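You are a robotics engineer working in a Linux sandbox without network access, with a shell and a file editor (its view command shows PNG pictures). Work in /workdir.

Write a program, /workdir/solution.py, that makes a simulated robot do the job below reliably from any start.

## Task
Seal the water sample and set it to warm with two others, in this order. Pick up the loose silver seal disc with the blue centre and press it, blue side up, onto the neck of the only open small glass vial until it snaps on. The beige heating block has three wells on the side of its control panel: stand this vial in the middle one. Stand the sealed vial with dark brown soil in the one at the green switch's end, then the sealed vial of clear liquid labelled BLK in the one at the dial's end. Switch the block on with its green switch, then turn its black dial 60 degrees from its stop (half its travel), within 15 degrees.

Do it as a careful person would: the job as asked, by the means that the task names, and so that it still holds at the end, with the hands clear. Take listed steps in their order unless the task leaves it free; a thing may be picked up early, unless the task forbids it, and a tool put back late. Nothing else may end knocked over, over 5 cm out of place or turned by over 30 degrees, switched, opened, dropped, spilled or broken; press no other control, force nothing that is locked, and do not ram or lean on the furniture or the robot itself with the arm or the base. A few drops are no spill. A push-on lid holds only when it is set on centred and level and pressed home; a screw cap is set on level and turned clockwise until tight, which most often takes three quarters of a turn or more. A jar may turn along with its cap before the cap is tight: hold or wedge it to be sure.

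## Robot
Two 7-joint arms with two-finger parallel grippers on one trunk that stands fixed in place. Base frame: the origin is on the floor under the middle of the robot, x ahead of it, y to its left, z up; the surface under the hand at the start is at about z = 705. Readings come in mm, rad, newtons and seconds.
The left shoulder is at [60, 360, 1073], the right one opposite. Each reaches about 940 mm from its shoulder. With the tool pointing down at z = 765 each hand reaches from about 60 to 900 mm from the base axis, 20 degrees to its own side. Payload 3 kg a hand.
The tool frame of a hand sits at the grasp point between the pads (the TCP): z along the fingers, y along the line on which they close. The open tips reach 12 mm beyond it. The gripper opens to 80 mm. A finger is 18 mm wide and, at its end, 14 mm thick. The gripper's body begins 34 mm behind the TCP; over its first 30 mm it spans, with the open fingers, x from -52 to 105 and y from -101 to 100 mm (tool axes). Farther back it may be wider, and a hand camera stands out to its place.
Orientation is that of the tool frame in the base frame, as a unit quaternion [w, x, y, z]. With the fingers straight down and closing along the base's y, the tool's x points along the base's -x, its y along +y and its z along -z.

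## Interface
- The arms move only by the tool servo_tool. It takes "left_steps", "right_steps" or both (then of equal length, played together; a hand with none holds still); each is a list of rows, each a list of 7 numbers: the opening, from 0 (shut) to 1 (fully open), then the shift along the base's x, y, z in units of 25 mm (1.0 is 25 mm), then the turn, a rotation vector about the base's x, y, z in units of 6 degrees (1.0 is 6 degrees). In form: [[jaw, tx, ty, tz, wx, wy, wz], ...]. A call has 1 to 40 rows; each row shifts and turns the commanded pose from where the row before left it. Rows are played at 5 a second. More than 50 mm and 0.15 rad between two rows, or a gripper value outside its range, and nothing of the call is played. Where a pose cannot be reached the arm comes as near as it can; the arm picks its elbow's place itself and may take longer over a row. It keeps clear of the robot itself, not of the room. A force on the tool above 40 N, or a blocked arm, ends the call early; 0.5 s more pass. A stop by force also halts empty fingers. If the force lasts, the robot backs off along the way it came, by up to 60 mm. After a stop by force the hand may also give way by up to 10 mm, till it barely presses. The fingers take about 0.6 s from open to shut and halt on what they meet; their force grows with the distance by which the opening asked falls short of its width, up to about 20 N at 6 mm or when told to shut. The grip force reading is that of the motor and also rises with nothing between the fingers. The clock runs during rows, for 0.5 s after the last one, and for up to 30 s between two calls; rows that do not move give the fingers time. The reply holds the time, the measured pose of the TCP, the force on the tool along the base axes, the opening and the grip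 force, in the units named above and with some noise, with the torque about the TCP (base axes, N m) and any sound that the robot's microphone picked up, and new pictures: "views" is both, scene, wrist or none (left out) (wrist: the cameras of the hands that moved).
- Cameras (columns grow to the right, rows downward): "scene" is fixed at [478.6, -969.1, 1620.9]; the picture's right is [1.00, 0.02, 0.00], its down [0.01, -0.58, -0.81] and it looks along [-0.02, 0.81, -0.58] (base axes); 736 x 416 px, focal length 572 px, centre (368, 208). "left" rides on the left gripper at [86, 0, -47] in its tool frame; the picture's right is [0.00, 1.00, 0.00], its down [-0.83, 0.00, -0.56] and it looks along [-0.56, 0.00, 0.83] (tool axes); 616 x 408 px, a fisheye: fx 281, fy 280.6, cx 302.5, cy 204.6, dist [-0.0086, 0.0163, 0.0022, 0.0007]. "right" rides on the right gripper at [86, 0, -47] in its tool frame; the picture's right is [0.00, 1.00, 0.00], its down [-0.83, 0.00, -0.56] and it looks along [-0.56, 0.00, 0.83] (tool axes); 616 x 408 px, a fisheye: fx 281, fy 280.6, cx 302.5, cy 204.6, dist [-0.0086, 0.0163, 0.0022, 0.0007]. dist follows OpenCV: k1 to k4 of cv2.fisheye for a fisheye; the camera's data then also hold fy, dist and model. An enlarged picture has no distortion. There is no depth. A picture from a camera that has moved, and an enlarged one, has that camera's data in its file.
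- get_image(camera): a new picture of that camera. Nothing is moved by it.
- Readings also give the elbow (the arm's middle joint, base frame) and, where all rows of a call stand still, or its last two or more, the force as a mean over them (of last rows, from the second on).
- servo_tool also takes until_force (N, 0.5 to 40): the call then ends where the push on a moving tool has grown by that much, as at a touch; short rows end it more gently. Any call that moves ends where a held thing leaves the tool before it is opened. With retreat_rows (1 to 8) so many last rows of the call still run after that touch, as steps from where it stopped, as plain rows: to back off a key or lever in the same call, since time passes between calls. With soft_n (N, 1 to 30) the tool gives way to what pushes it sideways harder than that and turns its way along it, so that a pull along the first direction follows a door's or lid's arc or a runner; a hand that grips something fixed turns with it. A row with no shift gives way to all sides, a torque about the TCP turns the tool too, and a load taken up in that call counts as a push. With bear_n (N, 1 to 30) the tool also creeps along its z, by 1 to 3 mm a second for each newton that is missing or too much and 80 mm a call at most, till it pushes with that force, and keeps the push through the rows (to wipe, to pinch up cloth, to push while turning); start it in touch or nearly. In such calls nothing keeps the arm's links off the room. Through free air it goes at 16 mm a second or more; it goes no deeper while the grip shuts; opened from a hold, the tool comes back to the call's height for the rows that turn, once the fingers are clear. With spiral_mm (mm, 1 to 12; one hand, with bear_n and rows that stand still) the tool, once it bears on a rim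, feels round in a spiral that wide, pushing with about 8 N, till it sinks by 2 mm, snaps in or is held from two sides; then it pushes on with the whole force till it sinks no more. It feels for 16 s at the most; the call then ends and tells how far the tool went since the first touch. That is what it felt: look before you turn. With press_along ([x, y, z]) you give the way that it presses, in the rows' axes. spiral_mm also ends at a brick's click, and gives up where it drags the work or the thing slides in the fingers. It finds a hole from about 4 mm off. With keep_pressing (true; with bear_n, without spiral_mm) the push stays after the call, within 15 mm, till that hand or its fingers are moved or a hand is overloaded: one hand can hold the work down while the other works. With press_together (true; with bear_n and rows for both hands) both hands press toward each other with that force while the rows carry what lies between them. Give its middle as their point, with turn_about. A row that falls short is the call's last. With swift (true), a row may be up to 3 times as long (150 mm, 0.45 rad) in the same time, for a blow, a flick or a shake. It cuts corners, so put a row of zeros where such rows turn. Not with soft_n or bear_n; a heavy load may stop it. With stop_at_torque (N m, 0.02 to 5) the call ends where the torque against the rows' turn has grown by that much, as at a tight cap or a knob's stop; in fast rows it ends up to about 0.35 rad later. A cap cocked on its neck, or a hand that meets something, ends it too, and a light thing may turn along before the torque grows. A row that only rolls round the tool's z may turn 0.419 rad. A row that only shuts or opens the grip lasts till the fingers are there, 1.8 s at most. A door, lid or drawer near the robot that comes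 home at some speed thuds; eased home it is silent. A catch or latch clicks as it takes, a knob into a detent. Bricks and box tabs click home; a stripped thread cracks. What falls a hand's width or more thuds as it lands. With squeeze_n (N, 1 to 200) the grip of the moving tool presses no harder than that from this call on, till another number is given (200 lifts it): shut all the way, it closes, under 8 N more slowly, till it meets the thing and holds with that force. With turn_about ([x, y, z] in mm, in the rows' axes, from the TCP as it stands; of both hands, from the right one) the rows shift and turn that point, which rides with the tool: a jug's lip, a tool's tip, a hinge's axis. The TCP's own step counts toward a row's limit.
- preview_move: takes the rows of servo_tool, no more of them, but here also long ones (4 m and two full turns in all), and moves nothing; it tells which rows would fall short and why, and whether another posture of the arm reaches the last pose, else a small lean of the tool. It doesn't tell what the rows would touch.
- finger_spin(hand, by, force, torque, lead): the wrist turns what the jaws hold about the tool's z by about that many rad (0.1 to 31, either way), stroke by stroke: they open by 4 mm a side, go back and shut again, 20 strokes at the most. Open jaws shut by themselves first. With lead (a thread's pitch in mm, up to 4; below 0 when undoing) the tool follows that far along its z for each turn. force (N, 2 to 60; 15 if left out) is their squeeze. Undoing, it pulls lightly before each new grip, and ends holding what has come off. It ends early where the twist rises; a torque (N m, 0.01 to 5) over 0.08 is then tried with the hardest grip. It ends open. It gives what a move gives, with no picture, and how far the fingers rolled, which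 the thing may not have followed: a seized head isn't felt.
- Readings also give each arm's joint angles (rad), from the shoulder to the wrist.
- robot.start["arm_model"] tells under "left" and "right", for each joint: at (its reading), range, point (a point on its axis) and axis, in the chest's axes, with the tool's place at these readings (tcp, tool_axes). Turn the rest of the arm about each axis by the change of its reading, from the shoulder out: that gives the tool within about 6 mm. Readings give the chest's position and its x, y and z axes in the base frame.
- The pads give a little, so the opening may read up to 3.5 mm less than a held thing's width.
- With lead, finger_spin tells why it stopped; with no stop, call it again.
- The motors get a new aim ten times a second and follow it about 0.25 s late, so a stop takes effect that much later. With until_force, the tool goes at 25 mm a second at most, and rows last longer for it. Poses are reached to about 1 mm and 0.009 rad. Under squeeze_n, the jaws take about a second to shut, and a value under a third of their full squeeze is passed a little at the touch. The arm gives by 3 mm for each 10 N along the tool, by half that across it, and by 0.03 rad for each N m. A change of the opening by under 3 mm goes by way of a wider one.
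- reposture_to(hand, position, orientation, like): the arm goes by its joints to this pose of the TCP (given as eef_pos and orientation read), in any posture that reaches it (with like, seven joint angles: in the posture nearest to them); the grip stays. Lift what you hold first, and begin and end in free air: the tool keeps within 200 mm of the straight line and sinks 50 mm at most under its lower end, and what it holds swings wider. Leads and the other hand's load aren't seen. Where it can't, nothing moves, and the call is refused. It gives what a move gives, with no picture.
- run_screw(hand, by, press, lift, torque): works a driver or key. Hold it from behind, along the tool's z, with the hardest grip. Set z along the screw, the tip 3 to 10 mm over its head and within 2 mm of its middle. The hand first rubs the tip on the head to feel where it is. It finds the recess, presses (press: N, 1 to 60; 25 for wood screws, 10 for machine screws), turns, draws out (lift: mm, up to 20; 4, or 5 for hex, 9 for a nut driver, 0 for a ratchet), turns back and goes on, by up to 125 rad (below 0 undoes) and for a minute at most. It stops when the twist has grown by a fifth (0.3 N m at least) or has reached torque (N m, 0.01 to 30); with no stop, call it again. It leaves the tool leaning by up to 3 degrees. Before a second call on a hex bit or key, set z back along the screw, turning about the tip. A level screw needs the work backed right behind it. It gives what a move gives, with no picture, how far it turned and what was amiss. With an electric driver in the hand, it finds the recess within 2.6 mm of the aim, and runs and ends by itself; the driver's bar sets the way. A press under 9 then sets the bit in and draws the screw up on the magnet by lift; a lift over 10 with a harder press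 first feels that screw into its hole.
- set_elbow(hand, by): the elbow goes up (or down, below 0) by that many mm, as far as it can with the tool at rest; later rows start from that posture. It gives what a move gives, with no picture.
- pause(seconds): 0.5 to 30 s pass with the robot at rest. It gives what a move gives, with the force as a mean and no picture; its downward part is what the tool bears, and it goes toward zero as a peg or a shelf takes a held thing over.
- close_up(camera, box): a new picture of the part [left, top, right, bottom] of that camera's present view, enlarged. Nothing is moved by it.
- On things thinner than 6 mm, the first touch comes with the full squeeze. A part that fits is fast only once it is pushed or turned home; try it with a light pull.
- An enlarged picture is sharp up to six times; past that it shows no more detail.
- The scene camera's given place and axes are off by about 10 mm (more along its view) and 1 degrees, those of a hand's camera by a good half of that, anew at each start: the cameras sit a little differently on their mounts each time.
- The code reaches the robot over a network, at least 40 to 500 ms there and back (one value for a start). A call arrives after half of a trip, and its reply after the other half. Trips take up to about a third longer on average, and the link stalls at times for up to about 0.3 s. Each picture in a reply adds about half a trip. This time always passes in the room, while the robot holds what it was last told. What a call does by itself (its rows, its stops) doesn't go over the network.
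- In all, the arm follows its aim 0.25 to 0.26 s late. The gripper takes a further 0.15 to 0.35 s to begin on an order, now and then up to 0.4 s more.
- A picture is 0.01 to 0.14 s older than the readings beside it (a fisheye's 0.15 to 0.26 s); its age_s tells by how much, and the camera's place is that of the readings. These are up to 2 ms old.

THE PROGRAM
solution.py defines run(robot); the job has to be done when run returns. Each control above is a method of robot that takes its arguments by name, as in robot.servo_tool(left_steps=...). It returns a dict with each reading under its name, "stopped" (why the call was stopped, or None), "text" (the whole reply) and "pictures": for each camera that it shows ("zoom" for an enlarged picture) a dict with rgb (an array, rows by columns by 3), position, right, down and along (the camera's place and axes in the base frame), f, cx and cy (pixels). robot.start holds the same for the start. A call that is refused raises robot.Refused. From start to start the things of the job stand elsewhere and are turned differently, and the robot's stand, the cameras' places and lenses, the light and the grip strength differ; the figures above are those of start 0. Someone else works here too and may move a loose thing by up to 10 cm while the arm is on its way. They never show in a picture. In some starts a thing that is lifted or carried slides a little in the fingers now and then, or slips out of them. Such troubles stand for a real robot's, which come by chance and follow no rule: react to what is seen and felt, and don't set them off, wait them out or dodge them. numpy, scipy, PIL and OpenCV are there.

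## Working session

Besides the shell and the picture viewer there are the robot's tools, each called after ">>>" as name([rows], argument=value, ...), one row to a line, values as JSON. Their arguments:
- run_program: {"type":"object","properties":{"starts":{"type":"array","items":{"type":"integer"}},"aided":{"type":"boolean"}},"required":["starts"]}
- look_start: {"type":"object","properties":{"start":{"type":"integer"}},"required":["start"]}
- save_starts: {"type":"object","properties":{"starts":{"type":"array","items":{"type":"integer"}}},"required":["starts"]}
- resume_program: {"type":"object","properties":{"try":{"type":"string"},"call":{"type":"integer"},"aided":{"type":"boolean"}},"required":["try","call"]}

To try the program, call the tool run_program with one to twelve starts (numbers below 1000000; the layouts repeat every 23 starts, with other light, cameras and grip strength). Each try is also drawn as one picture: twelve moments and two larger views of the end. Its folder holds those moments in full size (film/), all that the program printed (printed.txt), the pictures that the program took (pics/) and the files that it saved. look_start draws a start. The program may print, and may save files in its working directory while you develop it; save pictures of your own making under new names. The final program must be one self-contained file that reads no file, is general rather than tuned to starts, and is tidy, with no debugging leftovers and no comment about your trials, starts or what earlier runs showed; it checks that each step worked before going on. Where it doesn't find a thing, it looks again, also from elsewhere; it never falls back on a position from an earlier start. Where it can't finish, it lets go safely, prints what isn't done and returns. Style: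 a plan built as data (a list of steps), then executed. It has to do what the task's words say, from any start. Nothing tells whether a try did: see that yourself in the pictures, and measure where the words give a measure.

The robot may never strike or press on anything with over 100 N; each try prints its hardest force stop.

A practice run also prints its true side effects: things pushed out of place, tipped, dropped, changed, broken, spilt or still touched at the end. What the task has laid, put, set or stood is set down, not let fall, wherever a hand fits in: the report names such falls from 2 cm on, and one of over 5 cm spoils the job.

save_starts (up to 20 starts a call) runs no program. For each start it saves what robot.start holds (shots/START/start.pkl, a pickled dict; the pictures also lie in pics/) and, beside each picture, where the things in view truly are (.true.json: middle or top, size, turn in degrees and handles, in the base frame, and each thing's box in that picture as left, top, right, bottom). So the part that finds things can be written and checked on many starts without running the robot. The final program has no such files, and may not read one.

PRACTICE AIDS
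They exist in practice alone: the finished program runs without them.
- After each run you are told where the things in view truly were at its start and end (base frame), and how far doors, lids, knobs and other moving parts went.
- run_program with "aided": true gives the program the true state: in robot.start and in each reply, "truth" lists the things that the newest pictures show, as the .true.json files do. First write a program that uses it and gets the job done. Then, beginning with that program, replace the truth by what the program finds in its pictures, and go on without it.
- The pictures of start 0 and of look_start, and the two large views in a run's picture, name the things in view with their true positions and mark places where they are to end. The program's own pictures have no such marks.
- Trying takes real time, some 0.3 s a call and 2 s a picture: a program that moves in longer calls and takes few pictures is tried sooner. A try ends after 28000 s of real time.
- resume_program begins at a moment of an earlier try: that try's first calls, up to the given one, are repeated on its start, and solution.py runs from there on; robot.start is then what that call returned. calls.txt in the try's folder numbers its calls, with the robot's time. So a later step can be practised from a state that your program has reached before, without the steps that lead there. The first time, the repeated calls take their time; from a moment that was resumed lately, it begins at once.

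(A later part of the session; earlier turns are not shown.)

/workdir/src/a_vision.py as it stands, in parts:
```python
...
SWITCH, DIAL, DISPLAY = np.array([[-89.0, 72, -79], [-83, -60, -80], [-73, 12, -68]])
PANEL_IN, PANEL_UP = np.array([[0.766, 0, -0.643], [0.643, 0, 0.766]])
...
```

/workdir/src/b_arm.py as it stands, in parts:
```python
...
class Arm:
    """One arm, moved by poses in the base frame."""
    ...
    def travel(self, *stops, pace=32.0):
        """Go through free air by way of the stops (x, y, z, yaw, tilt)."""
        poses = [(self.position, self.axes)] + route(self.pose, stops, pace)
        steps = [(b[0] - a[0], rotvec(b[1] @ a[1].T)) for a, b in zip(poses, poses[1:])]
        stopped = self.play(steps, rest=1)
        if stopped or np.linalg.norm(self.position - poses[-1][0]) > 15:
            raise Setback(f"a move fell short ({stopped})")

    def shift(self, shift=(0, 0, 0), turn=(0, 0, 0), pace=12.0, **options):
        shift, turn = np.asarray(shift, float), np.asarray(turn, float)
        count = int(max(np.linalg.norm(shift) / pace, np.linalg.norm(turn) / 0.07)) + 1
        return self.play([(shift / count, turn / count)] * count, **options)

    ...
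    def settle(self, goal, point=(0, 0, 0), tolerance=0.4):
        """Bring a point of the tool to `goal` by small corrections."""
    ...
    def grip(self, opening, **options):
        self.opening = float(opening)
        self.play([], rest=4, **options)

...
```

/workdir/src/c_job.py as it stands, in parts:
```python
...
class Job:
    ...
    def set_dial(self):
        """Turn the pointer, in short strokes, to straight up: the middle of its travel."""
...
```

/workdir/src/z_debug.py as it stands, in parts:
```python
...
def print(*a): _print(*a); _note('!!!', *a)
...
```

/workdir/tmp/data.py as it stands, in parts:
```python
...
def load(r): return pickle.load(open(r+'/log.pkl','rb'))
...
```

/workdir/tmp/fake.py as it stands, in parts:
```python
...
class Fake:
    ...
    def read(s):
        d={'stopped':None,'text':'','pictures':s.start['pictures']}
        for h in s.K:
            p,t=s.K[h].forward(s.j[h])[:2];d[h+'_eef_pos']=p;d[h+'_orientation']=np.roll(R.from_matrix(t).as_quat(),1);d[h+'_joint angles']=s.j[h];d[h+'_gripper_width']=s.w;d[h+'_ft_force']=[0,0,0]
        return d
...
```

>>> run_program(starts=[34,35,36,37,38,39,40,41])

```text
start 34: the program ran to its end; ended at 292 s after 187 calls; force stops 0; side effects: none; picture: runs/027_start34/film.png
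truly, at the start (base frame, mm): uncrimped water vial middle [430.0, -70.0, 742.0], turned -90.0 degrees; middle front block well top [831.0, 110.0, 791.0], turned -90.0 degrees; uncrimped soil vial middle [430.0, 100.0, 742.0], turned -90.0 degrees; left front block well top [831.0, 152.0, 791.0], turned -90.0 degrees; blank headspace vial middle [498.0, 173.0, 743.0], turned 144.0 degrees; right front block well top [831.0, 68.0, 791.0], turned -90.0 degrees; heating block switch middle [744.0, 182.0, 747.0], turned to -7.0 degrees (shut -7.0, open 7.0); block temperature dial middle [742.0, 50.0, 752.0], turned to 0.0 degrees (shut 0.0, open 120.0); yellow tube cap middle [584.0, 274.0, 803.0], turned -84.0 degrees; orange-capped sample tube middle [584.0, 242.0, 759.0], turned -100.0 degrees; yellow-capped sample tube middle [584.0, 274.0, 757.0], turned -84.0 degrees; green-capped sample tube middle [584.0, 306.0, 759.0], turned -71.0 degrees; empty tube middle [616.0, 242.0, 759.0], turned -96.0 degrees; empty tube middle [616.0, 274.0, 759.0], turned -76.0 degrees; crimp cap middle [430.0, 100.0, 782.0], turned -90.0 degrees; blue-capped sample tube middle [584.0, 338.0, 759.0], turned -108.0 degrees
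truly, at the end (base frame, mm): uncrimped water vial middle [830.0, 111.0, 828.0], turned -105.0 degrees; middle front block well top [831.0, 110.0, 791.0], turned -90.0 degrees; uncrimped soil vial middle [831.0, 151.0, 828.0], turned -172.0 degrees; left front block well top [831.0, 152.0, 791.0], turned -90.0 degrees; blank headspace vial middle [831.0, 69.0, 829.0], turned 127.0 degrees; right front block well top [831.0, 68.0, 791.0], turned -90.0 degrees; heating block switch middle [745.0, 182.0, 747.0], turned to 7.0 degrees (shut -7.0, open 7.0); block temperature dial middle [742.0, 50.0, 752.0], turned to 60.4 degrees (shut 0.0, open 120.0); yellow tube cap middle [584.0, 274.0, 803.0], turned -84.0 degrees; orange-capped sample tube middle [584.0, 242.0, 759.0], turned -100.0 degrees; headspace vial middle [618.0, 82.0, 747.0], turned -105.0 degrees; empty tube middle [616.0, 242.0, 759.0], turned -96.0 degrees; crimped oil vial middle [582.0, 10.0, 747.0], turned -104.0 degrees; headspace vial middle [618.0, 46.0, 747.0], turned -68.0 degrees; yellow-capped sample tube middle [584.0, 274.0, 757.0], turned -84.0 degrees; empty tube middle [616.0, 274.0, 759.0], turned -76.0 degrees
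truly, parts that move: heating block switch turns from -7 (shut) to 7 (open) degrees: -7 at the start, -7 to 7 on the way, 7 at the end; block temperature dial turns from 0 (shut) to 120 (open) degrees: 0 at the start, 0 to 60.4 on the way, 60.4 at the end; crimper jaw slides from 0 (shut) to 27 (open) mm: -0 at the start, -0 to -0 on the way, -0 at the end

start 35: the program ran to its end; ended at 325 s after 221 calls; force stops 0; side effects: none; picture: runs/027_start35/film.png
truly, at the start (base frame, mm): uncrimped water vial middle [480.0, -120.0, 742.0], turned -90.0 degrees; middle front block well top [881.0, 60.0, 791.0], turned -90.0 degrees; uncrimped soil vial middle [480.0, 50.0, 742.0], turned -90.0 degrees; left front block well top [881.0, 102.0, 791.0], turned -90.0 degrees; blank headspace vial middle [444.0, 264.0, 743.0], turned -122.0 degrees; right front block well top [881.0, 18.0, 791.0], turned -90.0 degrees; heating block switch middle [794.0, 132.0, 747.0], turned to -7.0 degrees (shut -7.0, open 7.0); block temperature dial middle [792.0, 0.0, 752.0], turned to 0.0 degrees (shut 0.0, open 120.0); yellow tube cap middle [634.0, 224.0, 803.0], turned -84.0 degrees; blue-capped sample tube middle [634.0, 288.0, 759.0], turned -108.0 degrees; green-capped sample tube middle [634.0, 256.0, 759.0], turned -71.0 degrees; red-capped sample tube middle [634.0, 320.0, 759.0], turned -108.0 degrees; empty tube middle [666.0, 288.0, 759.0], turned -100.0 degrees; empty tube middle [666.0, 320.0, 759.0], turned -87.0 degrees; yellow-capped sample tube middle [634.0, 224.0, 757.0], turned -84.0 degrees; empty tube middle [666.0, 224.0, 759.0], turned -76.0 degrees
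truly, at the end (base frame, mm): uncrimped water vial middle [881.0, 61.0, 828.0], turned -110.0 degrees; middle front block well top [881.0, 60.0, 791.0], turned -90.0 degrees; uncrimped soil vial middle [881.0, 102.0, 828.0], turned -120.0 degrees; left front block well top [881.0, 102.0, 791.0], turned -90.0 degrees; blank headspace vial middle [881.0, 17.0, 829.0], turned 159.0 degrees; right front block well top [881.0, 18.0, 791.0], turned -90.0 degrees; heating block switch middle [795.0, 132.0, 747.0], turned to 7.0 degrees (shut -7.0, open 7.0); block temperature dial middle [792.0, 0.0, 752.0], turned to 60.3 degrees (shut 0.0, open 120.0); yellow tube cap middle [634.0, 224.0, 803.0], turned -84.0 degrees; orange-capped sample tube middle [634.0, 192.0, 759.0], turned -100.0 degrees; yellow-capped sample tube middle [634.0, 224.0, 757.0], turned -84.0 degrees; empty tube middle [666.0, 192.0, 759.0], turned -96.0 degrees; green-capped sample tube middle [634.0, 256.0, 759.0], turned -71.0 degrees; empty tube middle [666.0, 224.0, 759.0], turned -76.0 degrees; blue-capped sample tube middle [634.0, 288.0, 759.0], turned -108.0 degrees; headspace vial middle [668.0, 32.0, 747.0], turned -105.0 degrees
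truly, parts that move: heating block switch turns from -7 (shut) to 7 (open) degrees: -7 at the start, -7 to 7 on the way, 7 at the end; block temperature dial turns from 0 (shut) to 120 (open) degrees: 0 at the start, 0 to 60.3 on the way, 60.3 at the end; crimper jaw slides from 0 (shut) to 27 (open) mm: -0 at the start, -0 to -0 on the way, -0 at the end

start 36: the program ran to its end; ended at 325 s after 230 calls; force stops 0; side effects: none; picture: runs/027_start36/film.png
truly, at the start (base frame, mm): uncrimped water vial middle [480.0, -70.0, 742.0], turned -90.0 degrees; middle front block well top [881.0, 110.0, 791.0], turned -90.0 degrees; uncrimped soil vial middle [480.0, 100.0, 742.0], turned -90.0 degrees; left front block well top [881.0, 152.0, 791.0], turned -90.0 degrees; blank headspace vial middle [463.0, 274.0, 743.0], turned 158.0 degrees; right front block well top [881.0, 68.0, 791.0], turned -90.0 degrees; heating block switch middle [794.0, 182.0, 747.0], turned to -7.0 degrees (shut -7.0, open 7.0); block temperature dial middle [792.0, 50.0, 752.0], turned to 0.0 degrees (shut 0.0, open 120.0); crimper lever middle [911.0, -178.0, 1029.0], turned to -0.0 degrees (shut 0.0, open 60.0); yellow tube cap middle [634.0, 274.0, 803.0], turned -84.0 degrees; dispenser plunger middle [920.0, -380.0, 1007.0], slid to -0.0 (shut 0.0, open 28.0); crimper jaw middle [860.0, -150.0, 838.0], slid to -0.0 (shut 0.0, open 27.0); red-capped sample tube middle [634.0, 370.0, 759.0], turned -108.0 degrees; blue-capped sample tube middle [634.0, 338.0, 759.0], turned -108.0 degrees; green-capped sample tube middle [634.0, 306.0, 759.0], turned -71.0 degrees; empty tube middle [666.0, 370.0, 759.0], turned -87.0 degrees
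truly, at the end (base frame, mm): uncrimped water vial middle [880.0, 110.0, 828.0], turned -111.0 degrees; middle front block well top [881.0, 110.0, 791.0], turned -90.0 degrees; uncrimped soil vial middle [881.0, 153.0, 828.0], turned -117.0 degrees; left front block well top [881.0, 152.0, 791.0], turned -90.0 degrees; blank headspace vial middle [882.0, 69.0, 829.0], turned 90.0 degrees; right front block well top [881.0, 68.0, 791.0], turned -90.0 degrees; heating block switch middle [795.0, 182.0, 747.0], turned to 7.0 degrees (shut -7.0, open 7.0); block temperature dial middle [792.0, 50.0, 752.0], turned to 60.4 degrees (shut 0.0, open 120.0); yellow tube cap middle [634.0, 274.0, 803.0], turned -84.0 degrees; orange-capped sample tube middle [634.0, 242.0, 759.0], turned -100.0 degrees; crimped oil vial middle [632.0, 10.0, 747.0], turned -104.0 degrees; headspace vial middle [668.0, 82.0, 747.0], turned -105.0 degrees; yellow-capped sample tube middle [634.0, 274.0, 757.0], turned -84.0 degrees; empty tube middle [666.0, 242.0, 759.0], turned -96.0 degrees; headspace vial middle [668.0, 46.0, 747.0], turned -68.0 degrees; green-capped sample tube middle [634.0, 306.0, 759.0], turned -71.0 degrees
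truly, parts that move: heating block switch turns from -7 (shut) to 7 (open) degrees: -7 at the start, -7 to 7 on the way, 7 at the end; block temperature dial turns from 0 (shut) to 120 (open) degrees: 0 at the start, 0 to 60.4 on the way, 60.4 at the end; crimper lever turns from 0 (shut) to 60 (open) degrees: -0 at the start, -0 to -0 on the way, -0 at the end; dispenser plunger slides from 0 (shut) to 28 (open) mm: -0 at the start, -0 to -0 on the way, -0 at the end; crimper jaw slides from 0 (shut) to 27 (open) mm: -0 at the start, -0 to -0 on the way, -0 at the end

start 37: the program ran to its end; ended at 317 s after 205 calls; force stops 0; side effects: none; picture: runs/027_start37/film.png
truly, at the start (base frame, mm): uncrimped water vial middle [430.0, -70.0, 742.0], turned -90.0 degrees; middle front block well top [831.0, 110.0, 791.0], turned -90.0 degrees; uncrimped soil vial middle [430.0, 100.0, 742.0], turned -90.0 degrees; left front block well top [831.0, 152.0, 791.0], turned -90.0 degrees; blank headspace vial middle [310.0, 242.0, 743.0], turned -125.0 degrees; right front block well top [831.0, 68.0, 791.0], turned -90.0 degrees; heating block switch middle [744.0, 182.0, 747.0], turned to -7.0 degrees (shut -7.0, open 7.0); block temperature dial middle [742.0, 50.0, 752.0], turned to 0.0 degrees (shut 0.0, open 120.0); yellow tube cap middle [584.0, 274.0, 803.0], turned -84.0 degrees; crimper lever middle [861.0, -178.0, 1029.0], turned to -0.0 degrees (shut 0.0, open 60.0); orange-capped sample tube middle [584.0, 242.0, 759.0], turned -100.0 degrees; green-capped sample tube middle [584.0, 306.0, 759.0], turned -71.0 degrees; yellow-capped sample tube middle [584.0, 274.0, 757.0], turned -84.0 degrees; blue-capped sample tube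 middle [584.0, 338.0, 759.0], turned -108.0 degrees; empty tube middle [616.0, 242.0, 759.0], turned -96.0 degrees; empty tube middle [616.0, 274.0, 759.0], turned -76.0 degrees
truly, at the end (base frame, mm): uncrimped water vial middle [829.0, 112.0, 828.0], turned -104.0 degrees; middle front block well top [831.0, 110.0, 791.0], turned -90.0 degrees; uncrimped soil vial middle [832.0, 152.0, 828.0], turned -171.0 degrees; left front block well top [831.0, 152.0, 791.0], turned -90.0 degrees; blank headspace vial middle [833.0, 68.0, 829.0], turned 109.0 degrees; right front block well top [831.0, 68.0, 791.0], turned -90.0 degrees; heating block switch middle [745.0, 182.0, 747.0], turned to 7.0 degrees (shut -7.0, open 7.0); block temperature dial middle [742.0, 50.0, 752.0], turned to 60.3 degrees (shut 0.0, open 120.0); yellow tube cap middle [584.0, 274.0, 803.0], turned -84.0 degrees; orange-capped sample tube middle [584.0, 242.0, 759.0], turned -100.0 degrees; headspace vial middle [618.0, 82.0, 747.0], turned -105.0 degrees; empty tube middle [616.0, 242.0, 759.0], turned -96.0 degrees; crimped oil vial middle [582.0, 10.0, 747.0], turned -104.0 degrees; yellow-capped sample tube middle [584.0, 274.0, 757.0], turned -84.0 degrees; headspace vial middle [618.0, 46.0, 747.0], turned -68.0 degrees; empty tube middle [616.0, 274.0, 759.0], turned -76.0 degrees
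truly, parts that move: heating block switch turns from -7 (shut) to 7 (open) degrees: -7 at the start, -7 to 7 on the way, 7 at the end; block temperature dial turns from 0 (shut) to 120 (open) degrees: 0 at the start, 0 to 60.3 on the way, 60.3 at the end; crimper lever turns from 0 (shut) to 60 (open) degrees: -0 at the start, -0 to -0 on the way, -0 at the end; crimper jaw slides from 0 (shut) to 27 (open) mm: -0 at the start, -0 to -0 on the way, -0 at the end

start 38: the program ran to its end; ended at 395 s after 198 calls; force stops 1, the hardest at 40 N; side effects: none; picture: runs/027_start38/film.png
truly, at the start (base frame, mm): uncrimped water vial middle [480.0, -120.0, 742.0], turned -90.0 degrees; middle front block well top [881.0, 60.0, 791.0], turned -90.0 degrees; uncrimped soil vial middle [480.0, 50.0, 742.0], turned -90.0 degrees; left front block well top [881.0, 102.0, 791.0], turned -90.0 degrees; blank headspace vial middle [478.0, 265.0, 743.0], turned 11.0 degrees; right front block well top [881.0, 18.0, 791.0], turned -90.0 degrees; heating block switch middle [794.0, 132.0, 747.0], turned to -7.0 degrees (shut -7.0, open 7.0); block temperature dial middle [792.0, 0.0, 752.0], turned to 0.0 degrees (shut 0.0, open 120.0); yellow tube cap middle [634.0, 224.0, 803.0], turned -84.0 degrees; headspace vial middle [668.0, -112.0, 747.0], turned -107.0 degrees; green-capped sample tube middle [634.0, 256.0, 759.0], turned -71.0 degrees; blue-capped sample tube middle [634.0, 288.0, 759.0], turned -108.0 degrees; empty tube middle [666.0, 288.0, 759.0], turned -100.0 degrees; solvent beaker middle [630.0, -280.0, 741.0], turned -90.0 degrees; red-capped sample tube middle [634.0, 320.0, 759.0], turned -108.0 degrees; empty tube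 middle [666.0, 224.0, 759.0], turned -76.0 degrees
truly, at the end (base frame, mm): uncrimped water vial middle [880.0, 61.0, 828.0], turned -105.0 degrees; middle front block well top [881.0, 60.0, 791.0], turned -90.0 degrees; uncrimped soil vial middle [881.0, 103.0, 828.0], turned -120.0 degrees; left front block well top [881.0, 102.0, 791.0], turned -90.0 degrees; blank headspace vial middle [880.0, 19.0, 829.0], turned -18.0 degrees; right front block well top [881.0, 18.0, 791.0], turned -90.0 degrees; heating block switch middle [795.0, 132.0, 747.0], turned to 7.0 degrees (shut -7.0, open 7.0); block temperature dial middle [792.0, 0.0, 752.0], turned to 60.4 degrees (shut 0.0, open 120.0); yellow tube cap middle [634.0, 224.0, 803.0], turned -84.0 degrees; orange-capped sample tube middle [634.0, 192.0, 759.0], turned -100.0 degrees; yellow-capped sample tube middle [634.0, 224.0, 757.0], turned -84.0 degrees; empty tube middle [666.0, 192.0, 759.0], turned -96.0 degrees; green-capped sample tube middle [634.0, 256.0, 759.0], turned -71.0 degrees; empty tube middle [666.0, 224.0, 759.0], turned -76.0 degrees; blue-capped sample tube middle [634.0, 288.0, 759.0], turned -108.0 degrees; headspace vial middle [668.0, 32.0, 747.0], turned -105.0 degrees
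truly, parts that move: heating block switch turns from -7 (shut) to 7 (open) degrees: -7 at the start, -7 to 7 on the way, 7 at the end; block temperature dial turns from 0 (shut) to 120 (open) degrees: 0 at the start, 0 to 60.4 on the way, 60.4 at the end; crimper jaw slides from 0 (shut) to 27 (open) mm: -0 at the start, -0 to -0 on the way, -0 at the end

start 39: the program ran to its end; ended at 323 s after 189 calls; force stops 0; side effects: none; picture: runs/027_start39/film.png
truly, at the start (base frame, mm): uncrimped water vial middle [430.0, -70.0, 742.0], turned -90.0 degrees; middle front block well top [831.0, 110.0, 791.0], turned -90.0 degrees; uncrimped soil vial middle [430.0, 100.0, 742.0], turned -90.0 degrees; left front block well top [831.0, 152.0, 791.0], turned -90.0 degrees; blank headspace vial middle [427.0, 156.0, 743.0], turned -155.0 degrees; right front block well top [831.0, 68.0, 791.0], turned -90.0 degrees; heating block switch middle [744.0, 182.0, 747.0], turned to -7.0 degrees (shut -7.0, open 7.0); block temperature dial middle [742.0, 50.0, 752.0], turned to 0.0 degrees (shut 0.0, open 120.0); yellow tube cap middle [584.0, 274.0, 803.0], turned -84.0 degrees; crimper lever middle [861.0, -178.0, 1029.0], turned to -0.0 degrees (shut 0.0, open 60.0); crimper jaw middle [810.0, -150.0, 838.0], slid to -0.0 (shut 0.0, open 27.0); green-capped sample tube middle [584.0, 306.0, 759.0], turned -71.0 degrees; blue-capped sample tube middle [584.0, 338.0, 759.0], turned -108.0 degrees; yellow-capped sample tube middle [584.0, 274.0, 757.0], turned -84.0 degrees; orange-capped sample tube middle [584.0, 242.0, 759.0], turned -100.0 degrees; solvent beaker middle [580.0, -230.0, 741.0], turned -90.0 degrees
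truly, at the end (base frame, mm): uncrimped water vial middle [830.0, 109.0, 828.0], turned -110.0 degrees; middle front block well top [831.0, 110.0, 791.0], turned -90.0 degrees; uncrimped soil vial middle [831.0, 152.0, 828.0], turned -170.0 degrees; left front block well top [831.0, 152.0, 791.0], turned -90.0 degrees; blank headspace vial middle [832.0, 67.0, 829.0], turned 147.0 degrees; right front block well top [831.0, 68.0, 791.0], turned -90.0 degrees; heating block switch middle [745.0, 182.0, 747.0], turned to 7.0 degrees (shut -7.0, open 7.0); block temperature dial middle [742.0, 50.0, 752.0], turned to 60.4 degrees (shut 0.0, open 120.0); yellow tube cap middle [584.0, 274.0, 803.0], turned -84.0 degrees; orange-capped sample tube middle [584.0, 242.0, 759.0], turned -100.0 degrees; headspace vial middle [618.0, 82.0, 747.0], turned -105.0 degrees; empty tube middle [616.0, 242.0, 759.0], turned -96.0 degrees; crimped oil vial middle [582.0, 10.0, 747.0], turned -104.0 degrees; headspace vial middle [618.0, 46.0, 747.0], turned -68.0 degrees; yellow-capped sample tube middle [584.0, 274.0, 757.0], turned -84.0 degrees; empty tube middle [616.0, 274.0, 759.0], turned -76.0 degrees
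truly, parts that move: heating block switch turns from -7 (shut) to 7 (open) degrees: -7 at the start, -7 to 7 on the way, 7 at the end; block temperature dial turns from 0 (shut) to 120 (open) degrees: 0 at the start, 0 to 60.4 on the way, 60.4 at the end; crimper lever turns from 0 (shut) to 60 (open) degrees: -0 at the start, -0 to -0 on the way, -0 at the end; crimper jaw slides from 0 (shut) to 27 (open) mm: -0 at the start, -0 to -0 on the way, -0 at the end

start 40: the program ran to its end; ended at 312 s after 206 calls; force stops 0; side effects: none; picture: runs/027_start40/film.png
truly, at the start (base frame, mm): uncrimped water vial middle [480.0, -120.0, 742.0], turned -90.0 degrees; middle front block well top [881.0, 60.0, 791.0], turned -90.0 degrees; uncrimped soil vial middle [480.0, 50.0, 742.0], turned -90.0 degrees; left front block well top [881.0, 102.0, 791.0], turned -90.0 degrees; blank headspace vial middle [450.0, 224.0, 743.0], turned -159.0 degrees; right front block well top [881.0, 18.0, 791.0], turned -90.0 degrees; heating block switch middle [794.0, 132.0, 747.0], turned to -7.0 degrees (shut -7.0, open 7.0); block temperature dial middle [792.0, 0.0, 752.0], turned to 0.0 degrees (shut 0.0, open 120.0); yellow tube cap middle [634.0, 224.0, 803.0], turned -84.0 degrees; crimper lever middle [911.0, -228.0, 1029.0], turned to -0.0 degrees (shut 0.0, open 60.0); crimp cap middle [480.0, 50.0, 782.0], turned -90.0 degrees; green-capped sample tube middle [634.0, 256.0, 759.0], turned -71.0 degrees; orange-capped sample tube middle [634.0, 192.0, 759.0], turned -100.0 degrees; yellow-capped sample tube middle [634.0, 224.0, 757.0], turned -84.0 degrees; blue-capped sample tube middle [634.0, 288.0, 759.0], turned -108.0 degrees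; red-capped sample tube middle [634.0, 320.0, 759.0], turned -108.0 degrees
truly, at the end (base frame, mm): uncrimped water vial middle [880.0, 60.0, 828.0], turned -105.0 degrees; middle front block well top [881.0, 60.0, 791.0], turned -90.0 degrees; uncrimped soil vial middle [880.0, 101.0, 828.0], turned -120.0 degrees; left front block well top [881.0, 102.0, 791.0], turned -90.0 degrees; blank headspace vial middle [881.0, 16.0, 829.0], turned 142.0 degrees; right front block well top [881.0, 18.0, 791.0], turned -90.0 degrees; heating block switch middle [795.0, 132.0, 747.0], turned to 7.0 degrees (shut -7.0, open 7.0); block temperature dial middle [792.0, 0.0, 752.0], turned to 60.3 degrees (shut 0.0, open 120.0); yellow tube cap middle [634.0, 224.0, 803.0], turned -84.0 degrees; orange-capped sample tube middle [634.0, 192.0, 759.0], turned -100.0 degrees; yellow-capped sample tube middle [634.0, 224.0, 757.0], turned -84.0 degrees; empty tube middle [666.0, 192.0, 759.0], turned -96.0 degrees; green-capped sample tube middle [634.0, 256.0, 759.0], turned -71.0 degrees; empty tube middle [666.0, 224.0, 759.0], turned -76.0 degrees; blue-capped sample tube middle [634.0, 288.0, 759.0], turned -108.0 degrees; headspace vial middle [668.0, 32.0, 747.0], turned -105.0 degrees
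truly, parts that move: heating block switch turns from -7 (shut) to 7 (open) degrees: -7 at the start, -7 to 7 on the way, 7 at the end; block temperature dial turns from 0 (shut) to 120 (open) degrees: 0 at the start, 0 to 60.3 on the way, 60.3 at the end; crimper lever turns from 0 (shut) to 60 (open) degrees: -0 at the start, -0 to -0 on the way, -0 at the end; crimper jaw slides from 0 (shut) to 27 (open) mm: -0 at the start, -0 to -0 on the way, -0 at the end

start 41: the program ran to its end; ended at 337 s after 196 calls; force stops 1, the hardest at 40 N; side effects: none; picture: runs/027_start41/film.png
truly, at the start (base frame, mm): uncrimped water vial middle [480.0, -70.0, 742.0], turned -90.0 degrees; middle front block well top [881.0, 110.0, 791.0], turned -90.0 degrees; uncrimped soil vial middle [480.0, 100.0, 742.0], turned -90.0 degrees; left front block well top [881.0, 152.0, 791.0], turned -90.0 degrees; blank headspace vial middle [553.0, 189.0, 743.0], turned 58.0 degrees; right front block well top [881.0, 68.0, 791.0], turned -90.0 degrees; heating block switch middle [794.0, 182.0, 747.0], turned to -7.0 degrees (shut -7.0, open 7.0); block temperature dial middle [792.0, 50.0, 752.0], turned to 0.0 degrees (shut 0.0, open 120.0); yellow tube cap middle [634.0, 274.0, 803.0], turned -84.0 degrees; solvent beaker middle [630.0, -230.0, 741.0], turned -90.0 degrees; crimp cap middle [480.0, 100.0, 782.0], turned -90.0 degrees; crimper lever middle [911.0, -178.0, 1029.0], turned to -0.0 degrees (shut 0.0, open 60.0); orange-capped sample tube middle [634.0, 242.0, 759.0], turned -100.0 degrees; yellow-capped sample tube middle [634.0, 274.0, 757.0], turned -84.0 degrees; crimper jaw middle [860.0, -150.0, 838.0], slid to -0.0 (shut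 0.0, open 27.0); green-capped sample tube middle [634.0, 306.0, 759.0], turned -71.0 degrees
truly, at the end (base frame, mm): uncrimped water vial middle [879.0, 109.0, 828.0], turned -105.0 degrees; middle front block well top [881.0, 110.0, 791.0], turned -90.0 degrees; uncrimped soil vial middle [880.0, 151.0, 828.0], turned -120.0 degrees; left front block well top [881.0, 152.0, 791.0], turned -90.0 degrees; blank headspace vial middle [881.0, 68.0, 829.0], turned 51.0 degrees; right front block well top [881.0, 68.0, 791.0], turned -90.0 degrees; heating block switch middle [795.0, 182.0, 747.0], turned to 7.0 degrees (shut -7.0, open 7.0); block temperature dial middle [792.0, 50.0, 752.0], turned to 60.4 degrees (shut 0.0, open 120.0); yellow tube cap middle [634.0, 274.0, 803.0], turned -84.0 degrees; orange-capped sample tube middle [634.0, 242.0, 759.0], turned -100.0 degrees; crimped oil vial middle [632.0, 10.0, 747.0], turned -104.0 degrees; headspace vial middle [668.0, 82.0, 747.0], turned -105.0 degrees; yellow-capped sample tube middle [634.0, 274.0, 757.0], turned -84.0 degrees; empty tube middle [666.0, 242.0, 759.0], turned -96.0 degrees; headspace vial middle [668.0, 46.0, 747.0], turned -68.0 degrees; green-capped sample tube middle [634.0, 306.0, 759.0], turned -71.0 degrees
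truly, parts that move: heating block switch turns from -7 (shut) to 7 (open) degrees: -7 at the start, -7 to 7 on the way, 7 at the end; block temperature dial turns from 0 (shut) to 120 (open) degrees: 0 at the start, 0 to 60.4 on the way, 60.4 at the end; crimper lever turns from 0 (shut) to 60 (open) degrees: -0 at the start, -0 to -0 on the way, -0 at the end; crimper jaw slides from 0 (shut) to 27 (open) mm: -0 at the start, -0 to -0 on the way, -0 at the end; vortex speed dial turns from 0 (shut) to 120 (open) degrees: 0 at the start, 0 to 0 on the way, 0 at the end
```

```bash
cd /workdir; rm -rf src_v2; cp -r src src_v2; grep "passed its" runs/027*/trace.txt | cut -c1-230; for r in runs/027*; do echo -n "$r: "; grep -h "feel<switch_on\|shift<switch_on" $r/trace.txt | sed 's/t[0-9]* \[.*\] F//; s/w .* el [0-9]*//' | cut -c4-90 | tr '\n' '|'; echo; done; cat > tmp/mv.py <<'E'
import re,sys,numpy as np
for r in sys.argv[1:]:
    t=open(r+'/trace.txt').read();first={};out=[]
    for m in re.findall(r'recognise \([\d.]+, (\{.*?\})',t):
        for k,v in eval(m).items():
            first.setdefault(k,v)
            d=np.hypot(*(np.array(v)-first[k])[:2])
            if d>9: out.append((k,first[k][:2],v[:2]));first[k]=v
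    g=[(round(a[0],1),round(a[2],1),b[0],b[1]) for a,b in map(eval,re.findall(r'gauge (.*)',t))]
    print(r,out,'sounds',re.findall(r'heard: (.*)',t),'w',re.findall(r'grip<set_dial.* w ([\d.]+)',t)[::2])
    if '-g' in r or len(sys.argv)<4: print('   ',g)
E
python3 tmp/mv.py runs/027*
```

```text
runs/027_start38/trace.txt:170 shift<switch_on t337 [780.8 131.2 756.9] F [ 0.3 -0.5 -1. ] w 6.3 el 219 row 1: the force on the tool passed its limit at 40 N (the readings are from after the stop) heard: click
runs/027_start41/trace.txt:167 shift<switch_on t286 [780.7 179.3 756.5] F [0.5 0.  0.8] w 10.0 el 231 row 1: the force on the tool passed its limit at 40 N (the readings are from after the stop) heard: click
runs/027_start34:  shift<feel<switch_on  [-0.2 -0.1  1. ]  row 13: TOUCH| shift<switch_on  [-1.3  0.6  1.2]  | shift<switch_on  [-2.5  2.7  2.3]  | shift<switch_on  [-4.3 -0.4  3.6]  | shift<switch_on  [-3.3  1.2  4.5]   heard: click| shift<switch_on  [ 0.7 -0.5 -0.8]  |
runs/027_start35:  shift<feel<switch_on  [-0.5 -0.8 -0.6]  row 14: TOUCH| shift<switch_on  [-0.3  0.   1. ]  | shift<switch_on  [-2.5  1.7  2.2]  | shift<switch_on  [-3.2  1.4  2.8]   heard: click| shift<switch_on  [-0.2 -0.5 -0.5]  |
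runs/027_start36:  shift<feel<switch_on  [-0.5 -0.4  0.5]  row 15: TOUCH| shift<switch_on  [-0.8 -0.7  0.1]  | shift<switch_on  [-2.6  0.4  2.8]  | shift<switch_on  [-3.3 -0.6  2.8]   heard: click| shift<switch_on  [0.3 0.5 0.4]  |
runs/027_start37:  shift<feel<switch_on  [-0.3  0.5 -0.1]  row 13: TOUCH| shift<switch_on  [-0.9  0.5  0.6]  | shift<switch_on  [-0.8 -0.2 -0.8]   heard: click| shift<switch_on  [ 0.6 -1.2 -0.1]  |
runs/027_start38:  shift<feel<switch_on  [0.5 0.6 0.1]  row 16: TOUCH| shift<switch_on  [1.2 0.2 0.1]  | shift<switch_on  [ 0.3 -0.5 -1. ]  row 1: the force on the tool passed its limit at 40| shift<switch_on  [ 0.1 -0.2  0.2]  |
runs/027_start39:  shift<feel<switch_on  [-0.8 -0.3 -0.7]  row 14: TOUCH| shift<switch_on  [-0.8 -0.4  0. ]  | shift<switch_on  [-2.2  0.4  3.1]  | shift<switch_on  [-1.9  0.6  2.7]   heard: click| shift<switch_on  [0.1 0.  0.4]  |
runs/027_start40:  shift<feel<switch_on  [-0.2 -1.3  1.5]  row 13: TOUCH| shift<switch_on  [-0.8  0.   2.2]  | shift<switch_on  [-1.1 -0.1  1.7]   heard: click| shift<switch_on  [ 0.7  0.1 -1. ]  |
runs/027_start41:  shift<feel<switch_on  [-0.7 -0.2 -0.2]  row 14: TOUCH| shift<switch_on  [-1.2  0.1  1.2]  | shift<switch_on  [-2.4 -0.6  2.9]  | shift<switch_on  [-2.3 -1.2  3.4]  | shift<switch_on  [0.5 0.  0.8]  row 1: the force on the tool passed its limit at 40 N | shift<switch_on  [-0.9  0.3 -0.2]  |
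runs/027_start34 [] sounds ['snap', 'click', 'click'] w ['17.4', '16.8']
runs/027_start35 [] sounds ['snap', 'click', 'click'] w ['17.5', '16.7']
runs/027_start36 [] sounds ['snap', 'click', 'click'] w ['17.2', '16.8']
runs/027_start37 [] sounds ['snap', 'click', 'click'] w ['17.5', '17.1']
runs/027_start38 [] sounds ['snap', 'click', 'click'] w ['17.4', '17.0']
runs/027_start39 [] sounds ['snap', 'click', 'click'] w ['17.5', '16.6']
runs/027_start40 [] sounds ['snap', 'click', 'click'] w ['17.2', '16.7']
runs/027_start41 [] sounds ['snap', 'click', 'click'] w ['17.2', '16.9']
```

```bash
cd /workdir; python3 - <<'E'
import re,glob
for r in sorted(glob.glob('runs/02[67]*')):
    t=open(r+'/trace.txt').read()
    g=[(round(a[0],1),round(a[2],1),b[0],b[1]) for a,b in map(eval,re.findall(r'gauge (.*)',t))]
    print(r[5:],' '.join('%g/%g/%g'%x[:3] for x in g))
E
```

```text
026_start26 0.8/11.3/-0.6 1.1/11.3/-0.7 8.4/-10.3/36.8 8.9/-10.1/36.9 7.2/-8.5/35.9 7.1/-8.1/35.9 7/-8.5/35.9 3.9/-2.7/36.7 2.1/-2.8/34.7 3.2/-2.4/34.4
026_start28 0.9/11.6/-0.6 0.6/11.5/-0.6 8.3/-9.8/36.4 7.9/-9.8/36.3 9/-10.5/36.1 9.4/-10.4/36.2 9.2/-10.7/36.1 8.3/-11.3/36.2 8.5/-11.4/36.4
026_start31 0.7/10.8/-0.8 0.6/10.9/-0.7 7/-8.1/35.6 7/-8.2/35.5 7/-7.7/35.5 9/-10.8/36.1 9.1/-10.6/36 9.2/-11.2/36 9/-10.6/36.4 8.8/-11/36.8 9/-11/37.5 8.7/-10.4/37.5
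026_start33 0.1/10.9/0.5 0.1/10.9/0.5 9.5/-10.2/36.9 9.8/-10.7/36.6 9.6/-10.3/37.2 9.4/-11.1/36.8 9.7/-10.5/36.7 -6.6/6/37.7 -5.2/5.1/37.6 -5.4/4.8/37.5
027_start34 -0.1/11.9/-0.6 -0.4/12.3/-0.6 9.1/-10.8/37 9/-10.9/37 7.6/-10.9/36.5 7.1/-11.4/36.6 7.8/-10.7/36.8 8.2/-11/36.8
027_start35 0.5/11.7/-0.8 0.4/12/-0.9 10/-11.4/37.1 9.8/-11.3/36.9 9.4/-10.7/36.6 9.9/-10.6/36.7 10/-10.8/36.7 9.5/-10.5/36.8 9.8/-11/36.5
027_start36 -0.7/11.4/-1 -0.5/11.3/-1.1 8.5/-10.4/36.4 8.8/-10.2/36.4 9.3/-11/36.6 9.3/-10.3/36.6 9.1/-10.1/36.6 8.8/-9.8/37.3 9.1/-10.3/37.3
027_start37 -0.6/11.8/-0.6 -0.6/11.8/-0.7 9/-11.5/36.6 9.4/-11.7/36.4 10/-10.4/36.7 9.9/-10.8/36.5 10.5/-9/37.1 10.4/-9.2/37.8 10.6/-9.4/37.8
027_start38 0.1/11.1/-0.1 -0.2/11.2/-0.1 9.9/-11.4/36.6 9.8/-11.4/36.5 9.1/-11.1/36.7 8.9/-11.2/36.6 9.6/-12.5/36.2 9.9/-12.3/36.2
027_start39 0.2/11.7/-0.8 0.2/11.9/-0.8 9/-11.6/36.8 9.2/-11.4/36.8 8.2/-11.4/36.4 8.1/-11.2/36.4 7.9/-11.7/36.8 8.1/-11.4/37.2
027_start40 -0.4/11.6/-1.4 -0.3/11.6/-1.5 8.9/-10.3/37 8.8/-10.3/37.3 8.4/-12.1/36.6 8.6/-11.9/37.2 8.7/-10.9/36.7 9/-10.9/37.3
027_start41 -0.1/12.1/-0.3 0/11.6/-0.1 9.3/-11.2/36.6 9/-11.5/36.5 8.9/-10.2/36.4 9.2/-10.2/36.4 9.5/-10.4/36.8 9.3/-10.5/37.2
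```

```bash
cd /workdir; t(){ grep -v "get_image\|close_up\|settle\|prepare\|swivel" runs/$1/trace.txt | cut -c1-$2; }; t 026_start33 130 | grep -B6 -A14 'gauge (\[-6.6' ; grep -n "close_up.*gauge" runs/026_start33/trace.txt | tail -4; grep -n "feel<switch_on" runs/027_start34/trace.txt; grep -B8 "feel<switch_on" runs/027_start34/trace.txt | cut -c1-100; grep refine_wells runs/027_start34/trace.txt | head -1; cat src/x1.py
```

```text
    = dot_pose ([328.64, 157.62, 781.07], [1.1, 0.3])
158 grip<shut_on<take_vial t257 [328.6 157.8 767.5] F [ 0.4 -0.4  0.4] w 21.5 el 40 
159 travel<rise<go t260 [328.5 156.6 890.9] F [ 0.4 -1.1 -0.9] w 20.1 el 56 
160 travel<go<stand_vial t268 [720.7  16.6 912.3] F [ 0.   0.1 -0.1] w 19.6 el 82 
    = dot_pose None
    = dot_pose ([719.78, 14.86, 903.49], [-0.1, 0.1])
    = gauge ([-6.61, 1.53, 5.95], [37.7, -0.3, -43.1])
163 shift<upright_vial<stand_vial t270 [720.4  16.2 912.6] F [-0.3  0.3 -0.1] w 19.6 el 82 
    = dot_pose ([720.05, 14.56, 905.35], [-1.1, -0.1])
    = gauge ([-5.24, 1.5, 5.06], [37.6, 0.0, -43.2])
165 travel<go<stand_vial t274 [832.2  20.3 932.2] F [ 0.   0.2 -1. ] w 19.6 el 116 
    = refine_wells ([830.55, 58.26, 827.38], 0.03)
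    = dot_pose ([831.58, 18.77, 924.98], [-0.9, -1.2])
    = gauge ([-5.43, 1.38, 4.84], [37.5, 0.5, -43.3])
172 shift<feel<lower_into t282 [832.1  17.7 874.5] F [-1.4 -0.5 -0.4] w 19.6 el 116 row 16: TOUCH
173 grip<stand_vial t284 [831.4  16.8 874.2] F [-0.5  0.3 -0.4] w 28.6 el 114 
174 shift<stand_vial t287 [811.9  12.8 905.1] F [0.1 1.1 0.3] w 28.6 el 105 
175 shift<stand_vial t288 [810.6  12.5 930.6] F [0.6 0.7 0.1] w 28.6 el 103 
    = dot_pose ([831.04, 14.83, 866.93], [-0.5, 0.3])
177 travel<check_well t290 [720.   16.3 912.9] F [ 1.   0.3 -0.2] w 28.6 el 83 
178 travel<go<face_panel t293 [699.5 133.1 865.4] F [ 0.   0.4 -0.4] w 0.1 el 172 
214:161 close_up zoom<dot<gauge
216:162 close_up zoom<dot<gauge
220:164 close_up zoom<dot<gauge
226:167 close_up zoom<dot<gauge
218:160 shift<feel<switch_on t250 [730.2 182.  757.8] F [-0.2 -0.1  1. ] w 0.0 el 216 row 13: TOUCH
152 reposture<prepare<go t239 [720.3  68.5 913.8] F [-0.3 -0.2 -0.1] w 28.5 el 107 
153 travel<go<face_panel t241 [697.  181.9 863.8] F [-0.6 -0.5  0.7] w 0.0 el 224 
154 travel<face_panel<switch_on t243 [698.2 182.  812.2] F [ 0.6 -0.5 -0.6] w 0.0 el 217 
155 get_image look<is_on<switch_on
156 close_up zoom<switch_on
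157 shift<settle<switch_on t245 [720.9 181.2 764.7] F [-0.8  0.4 -0.2] w 0.0 el 214 
158 shift<settle<switch_on t246 [721.2 182.6 764.6] F [ 0.2 -0.5  0.6] w 0.0 el 215 
159 shift<settle<switch_on t246 [722.1 182.1 763.6] F [ 0.   0.4 -0.2] w 0.0 el 218 
160 shift<feel<switch_on t250 [730.2 182.  757.8] F [-0.2 -0.1  1. ] w 0.0 el 216 row 13: TOUCH
    = refine_wells ([830.35, 110.23, 826.23], 0.13)

def run(robot):
    import pickle
    np.set_printoptions(precision=1,suppress=True)
    st=robot.start
    s0=pickle.load(open('/workdir/shots/0/start.pkl','rb'))
    if 'arm_model' not in st: st['arm_model']=s0['arm_model']
    arm=Arm(robot,'left');arm.opening=0
    st['pictures']=robot.get_image(camera='left')['pictures']
    eye=Eye(arm);eye.mount[:]=np.r_[-2.7,-0.9,-8.1,np.radians([.3,-.2,-.3])]
    def snd(): return [l for l in arm.reply['text'].splitlines() if 'heard' in l] or ''
    rim=np.array([430.2,-70.6,781.]);arm.play([],rest=4,squeeze_n=4);print(arm.width)
    for off in [(0,0),(0,2),(0,-2),(2,0),(-2,0),(0,-3),(0,3),(0,0)]:
        held=(eye.dot(arm.position+arm.axes@[0,0,11])[0]-arm.position)@arm.axes
        arm.settle(rim+(*off,5),held,0.3)
        arm.feel(-10*UP,2.0,1.0);a=eye.dot(rim)[0];s1=snd();f=arm.force[2]
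        arm.grip(28);b=eye.dot(rim);s2=snd()
        print(off,'set',a-rim,f,s1,'released',b[0]-rim,np.degrees(b[1][:2]),s2,'held',held)
        if off==(0,0) and 'last' in dir(): break
        last=1
        arm.settle(np.r_[b[0][:2],b[0][2]+10.6],tolerance=0.5)
        arm.grip(0);w=arm.width;s3=snd();arm.shift(8*UP,pace=2);print('   regrip',w,s3,snd())
    arm.shift(12*UP);arm.grip(0);arm.settle(b[0]+18*UP)
    arm.feel(-12*UP,8.0,0.8);print('press',arm.position,arm.force,snd())
    arm.shift(10*UP,pace=3);print(snd())
```

```bash
cd /workdir; cat > src/x1.py <<'E'

def run(robot):
    import pickle
    np.set_printoptions(precision=1,suppress=True)
    st=robot.start
    s0=pickle.load(open('/workdir/shots/0/start.pkl','rb'))
    if 'arm_model' not in st: st['arm_model']=s0['arm_model']
    arm=Arm(robot,'left');arm.opening=0
    mouth=np.array([830.6,110,826.6]);sw=mouth+SWITCH;rng=np.random.default_rng(1)
    def press(up,tip,force):
        arm.settle(sw+up*PANEL_UP-8*PANEL_IN+rng.normal(0,.4,3),tip,0.8)
        n=len(arm.sounds);s=arm.shift(15*PANEL_IN,pace=1.0,until_force=force);w=arm.width;arm.shift(-9*PANEL_IN)
        return ('!' if s and 'limit' in s else '')+('c' if 'click' in arm.sounds[n:] else '-')+(f'w{w:.0f}' if abs(w-arm.opening)>1 else '')
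    for name,op,tilt,tip,up in (('shut35',0,35,(8,0,12),5),('one35',36,35,(8,-24,12),5),('shut35low',0,35,(8,0,12),3),('shut25',0,25,(9,0,12),5)):
        arm.travel((*(sw-30*PANEL_IN),0,tilt));arm.grip(op);out=[]
        for i in range(11):
            out.append(press(up,np.array(tip,float),7))
            out.append('('+press(-5.5,np.array(tip,float),7)+')')
        print(name,' '.join(out))
E
cat src/a_vision.py src/b_arm.py src/c_job.py src/x1.py > solution.py
```

```text
(no output)
```

>>> resume_program(try="027_start34", call=154)

```text
start 34: the program ran to its end; ended at 695 s after 304 calls; force stops 11, the hardest at 40 N; side effects: none; picture: runs/028_start34/film.png
truly, at the start (base frame, mm): uncrimped water vial middle [430.0, -70.0, 742.0], turned -90.0 degrees; middle front block well top [831.0, 110.0, 791.0], turned -90.0 degrees; uncrimped soil vial middle [430.0, 100.0, 742.0], turned -90.0 degrees; left front block well top [831.0, 152.0, 791.0], turned -90.0 degrees; blank headspace vial middle [498.0, 173.0, 743.0], turned 144.0 degrees; right front block well top [831.0, 68.0, 791.0], turned -90.0 degrees; heating block switch middle [744.0, 182.0, 747.0], turned to -7.0 degrees (shut -7.0, open 7.0); block temperature dial middle [742.0, 50.0, 752.0], turned to 0.0 degrees (shut 0.0, open 120.0); yellow tube cap middle [584.0, 274.0, 803.0], turned -84.0 degrees; orange-capped sample tube middle [584.0, 242.0, 759.0], turned -100.0 degrees; yellow-capped sample tube middle [584.0, 274.0, 757.0], turned -84.0 degrees; green-capped sample tube middle [584.0, 306.0, 759.0], turned -71.0 degrees; empty tube middle [616.0, 242.0, 759.0], turned -96.0 degrees; empty tube middle [616.0, 274.0, 759.0], turned -76.0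 degrees; crimp cap middle [430.0, 100.0, 782.0], turned -90.0 degrees; blue-capped sample tube middle [584.0, 338.0, 759.0], turned -108.0 degrees
truly, at the end (base frame, mm): uncrimped water vial middle [830.0, 111.0, 828.0], turned -105.0 degrees; middle front block well top [831.0, 110.0, 791.0], turned -90.0 degrees; uncrimped soil vial middle [831.0, 150.0, 828.0], turned -172.0 degrees; left front block well top [831.0, 152.0, 791.0], turned -90.0 degrees; blank headspace vial middle [831.0, 68.0, 829.0], turned 126.0 degrees; right front block well top [831.0, 68.0, 791.0], turned -90.0 degrees; heating block switch middle [744.0, 182.0, 747.0], turned to -7.0 degrees (shut -7.0, open 7.0); block temperature dial middle [742.0, 50.0, 752.0], turned to 0.0 degrees (shut 0.0, open 120.0); empty tube middle [616.0, 242.0, 759.0], turned -96.0 degrees; empty tube middle [616.0, 274.0, 759.0], turned -76.0 degrees; heating block middle [825.0, 110.0, 766.0], turned -90.0 degrees; headspace vial middle [618.0, 82.0, 747.0], turned -105.0 degrees; orange-capped sample tube middle [584.0, 242.0, 759.0], turned -100.0 degrees; blue tube rack middle [600.0, 290.0, 732.0], turned -90.0 degrees; crimp cap middle [831.0, 150.0, 868.0], turned -172.0 degrees; yellow-capped sample tube middle [584.0, 274.0, 757.0], turned -84.0 degrees
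truly, parts that move: heating block switch turns from -7 (shut) to 7 (open) degrees: -7 at the start, -7 to 7 on the way, -7 at the end; block temperature dial turns from 0 (shut) to 120 (open) degrees: 0 at the start, 0 to 0 on the way, 0 at the end; crimper jaw slides from 0 (shut) to 27 (open) mm: -0 at the start, -0 to -0 on the way, -0 at the end
shut35 c (c) c (c) !cw1 (c) c (!c) c (c) c (c) c (!c) c (!c) c (c) c (!c) !c (c)
one35 c (c) c (c) c (c) c (c) c (c) c (c) c (c) c (c) c (c) c (c) c (c)
shut35low c (-) c (c) c (c) - (-) - (-) c (c) - (-) c (-) c (c) - (-) !c (c)
shut25 !c (c) c (c) !c (-) - (c) c (c) c (c) !c (-) - (!c) c (c) c (c) c (c)
```

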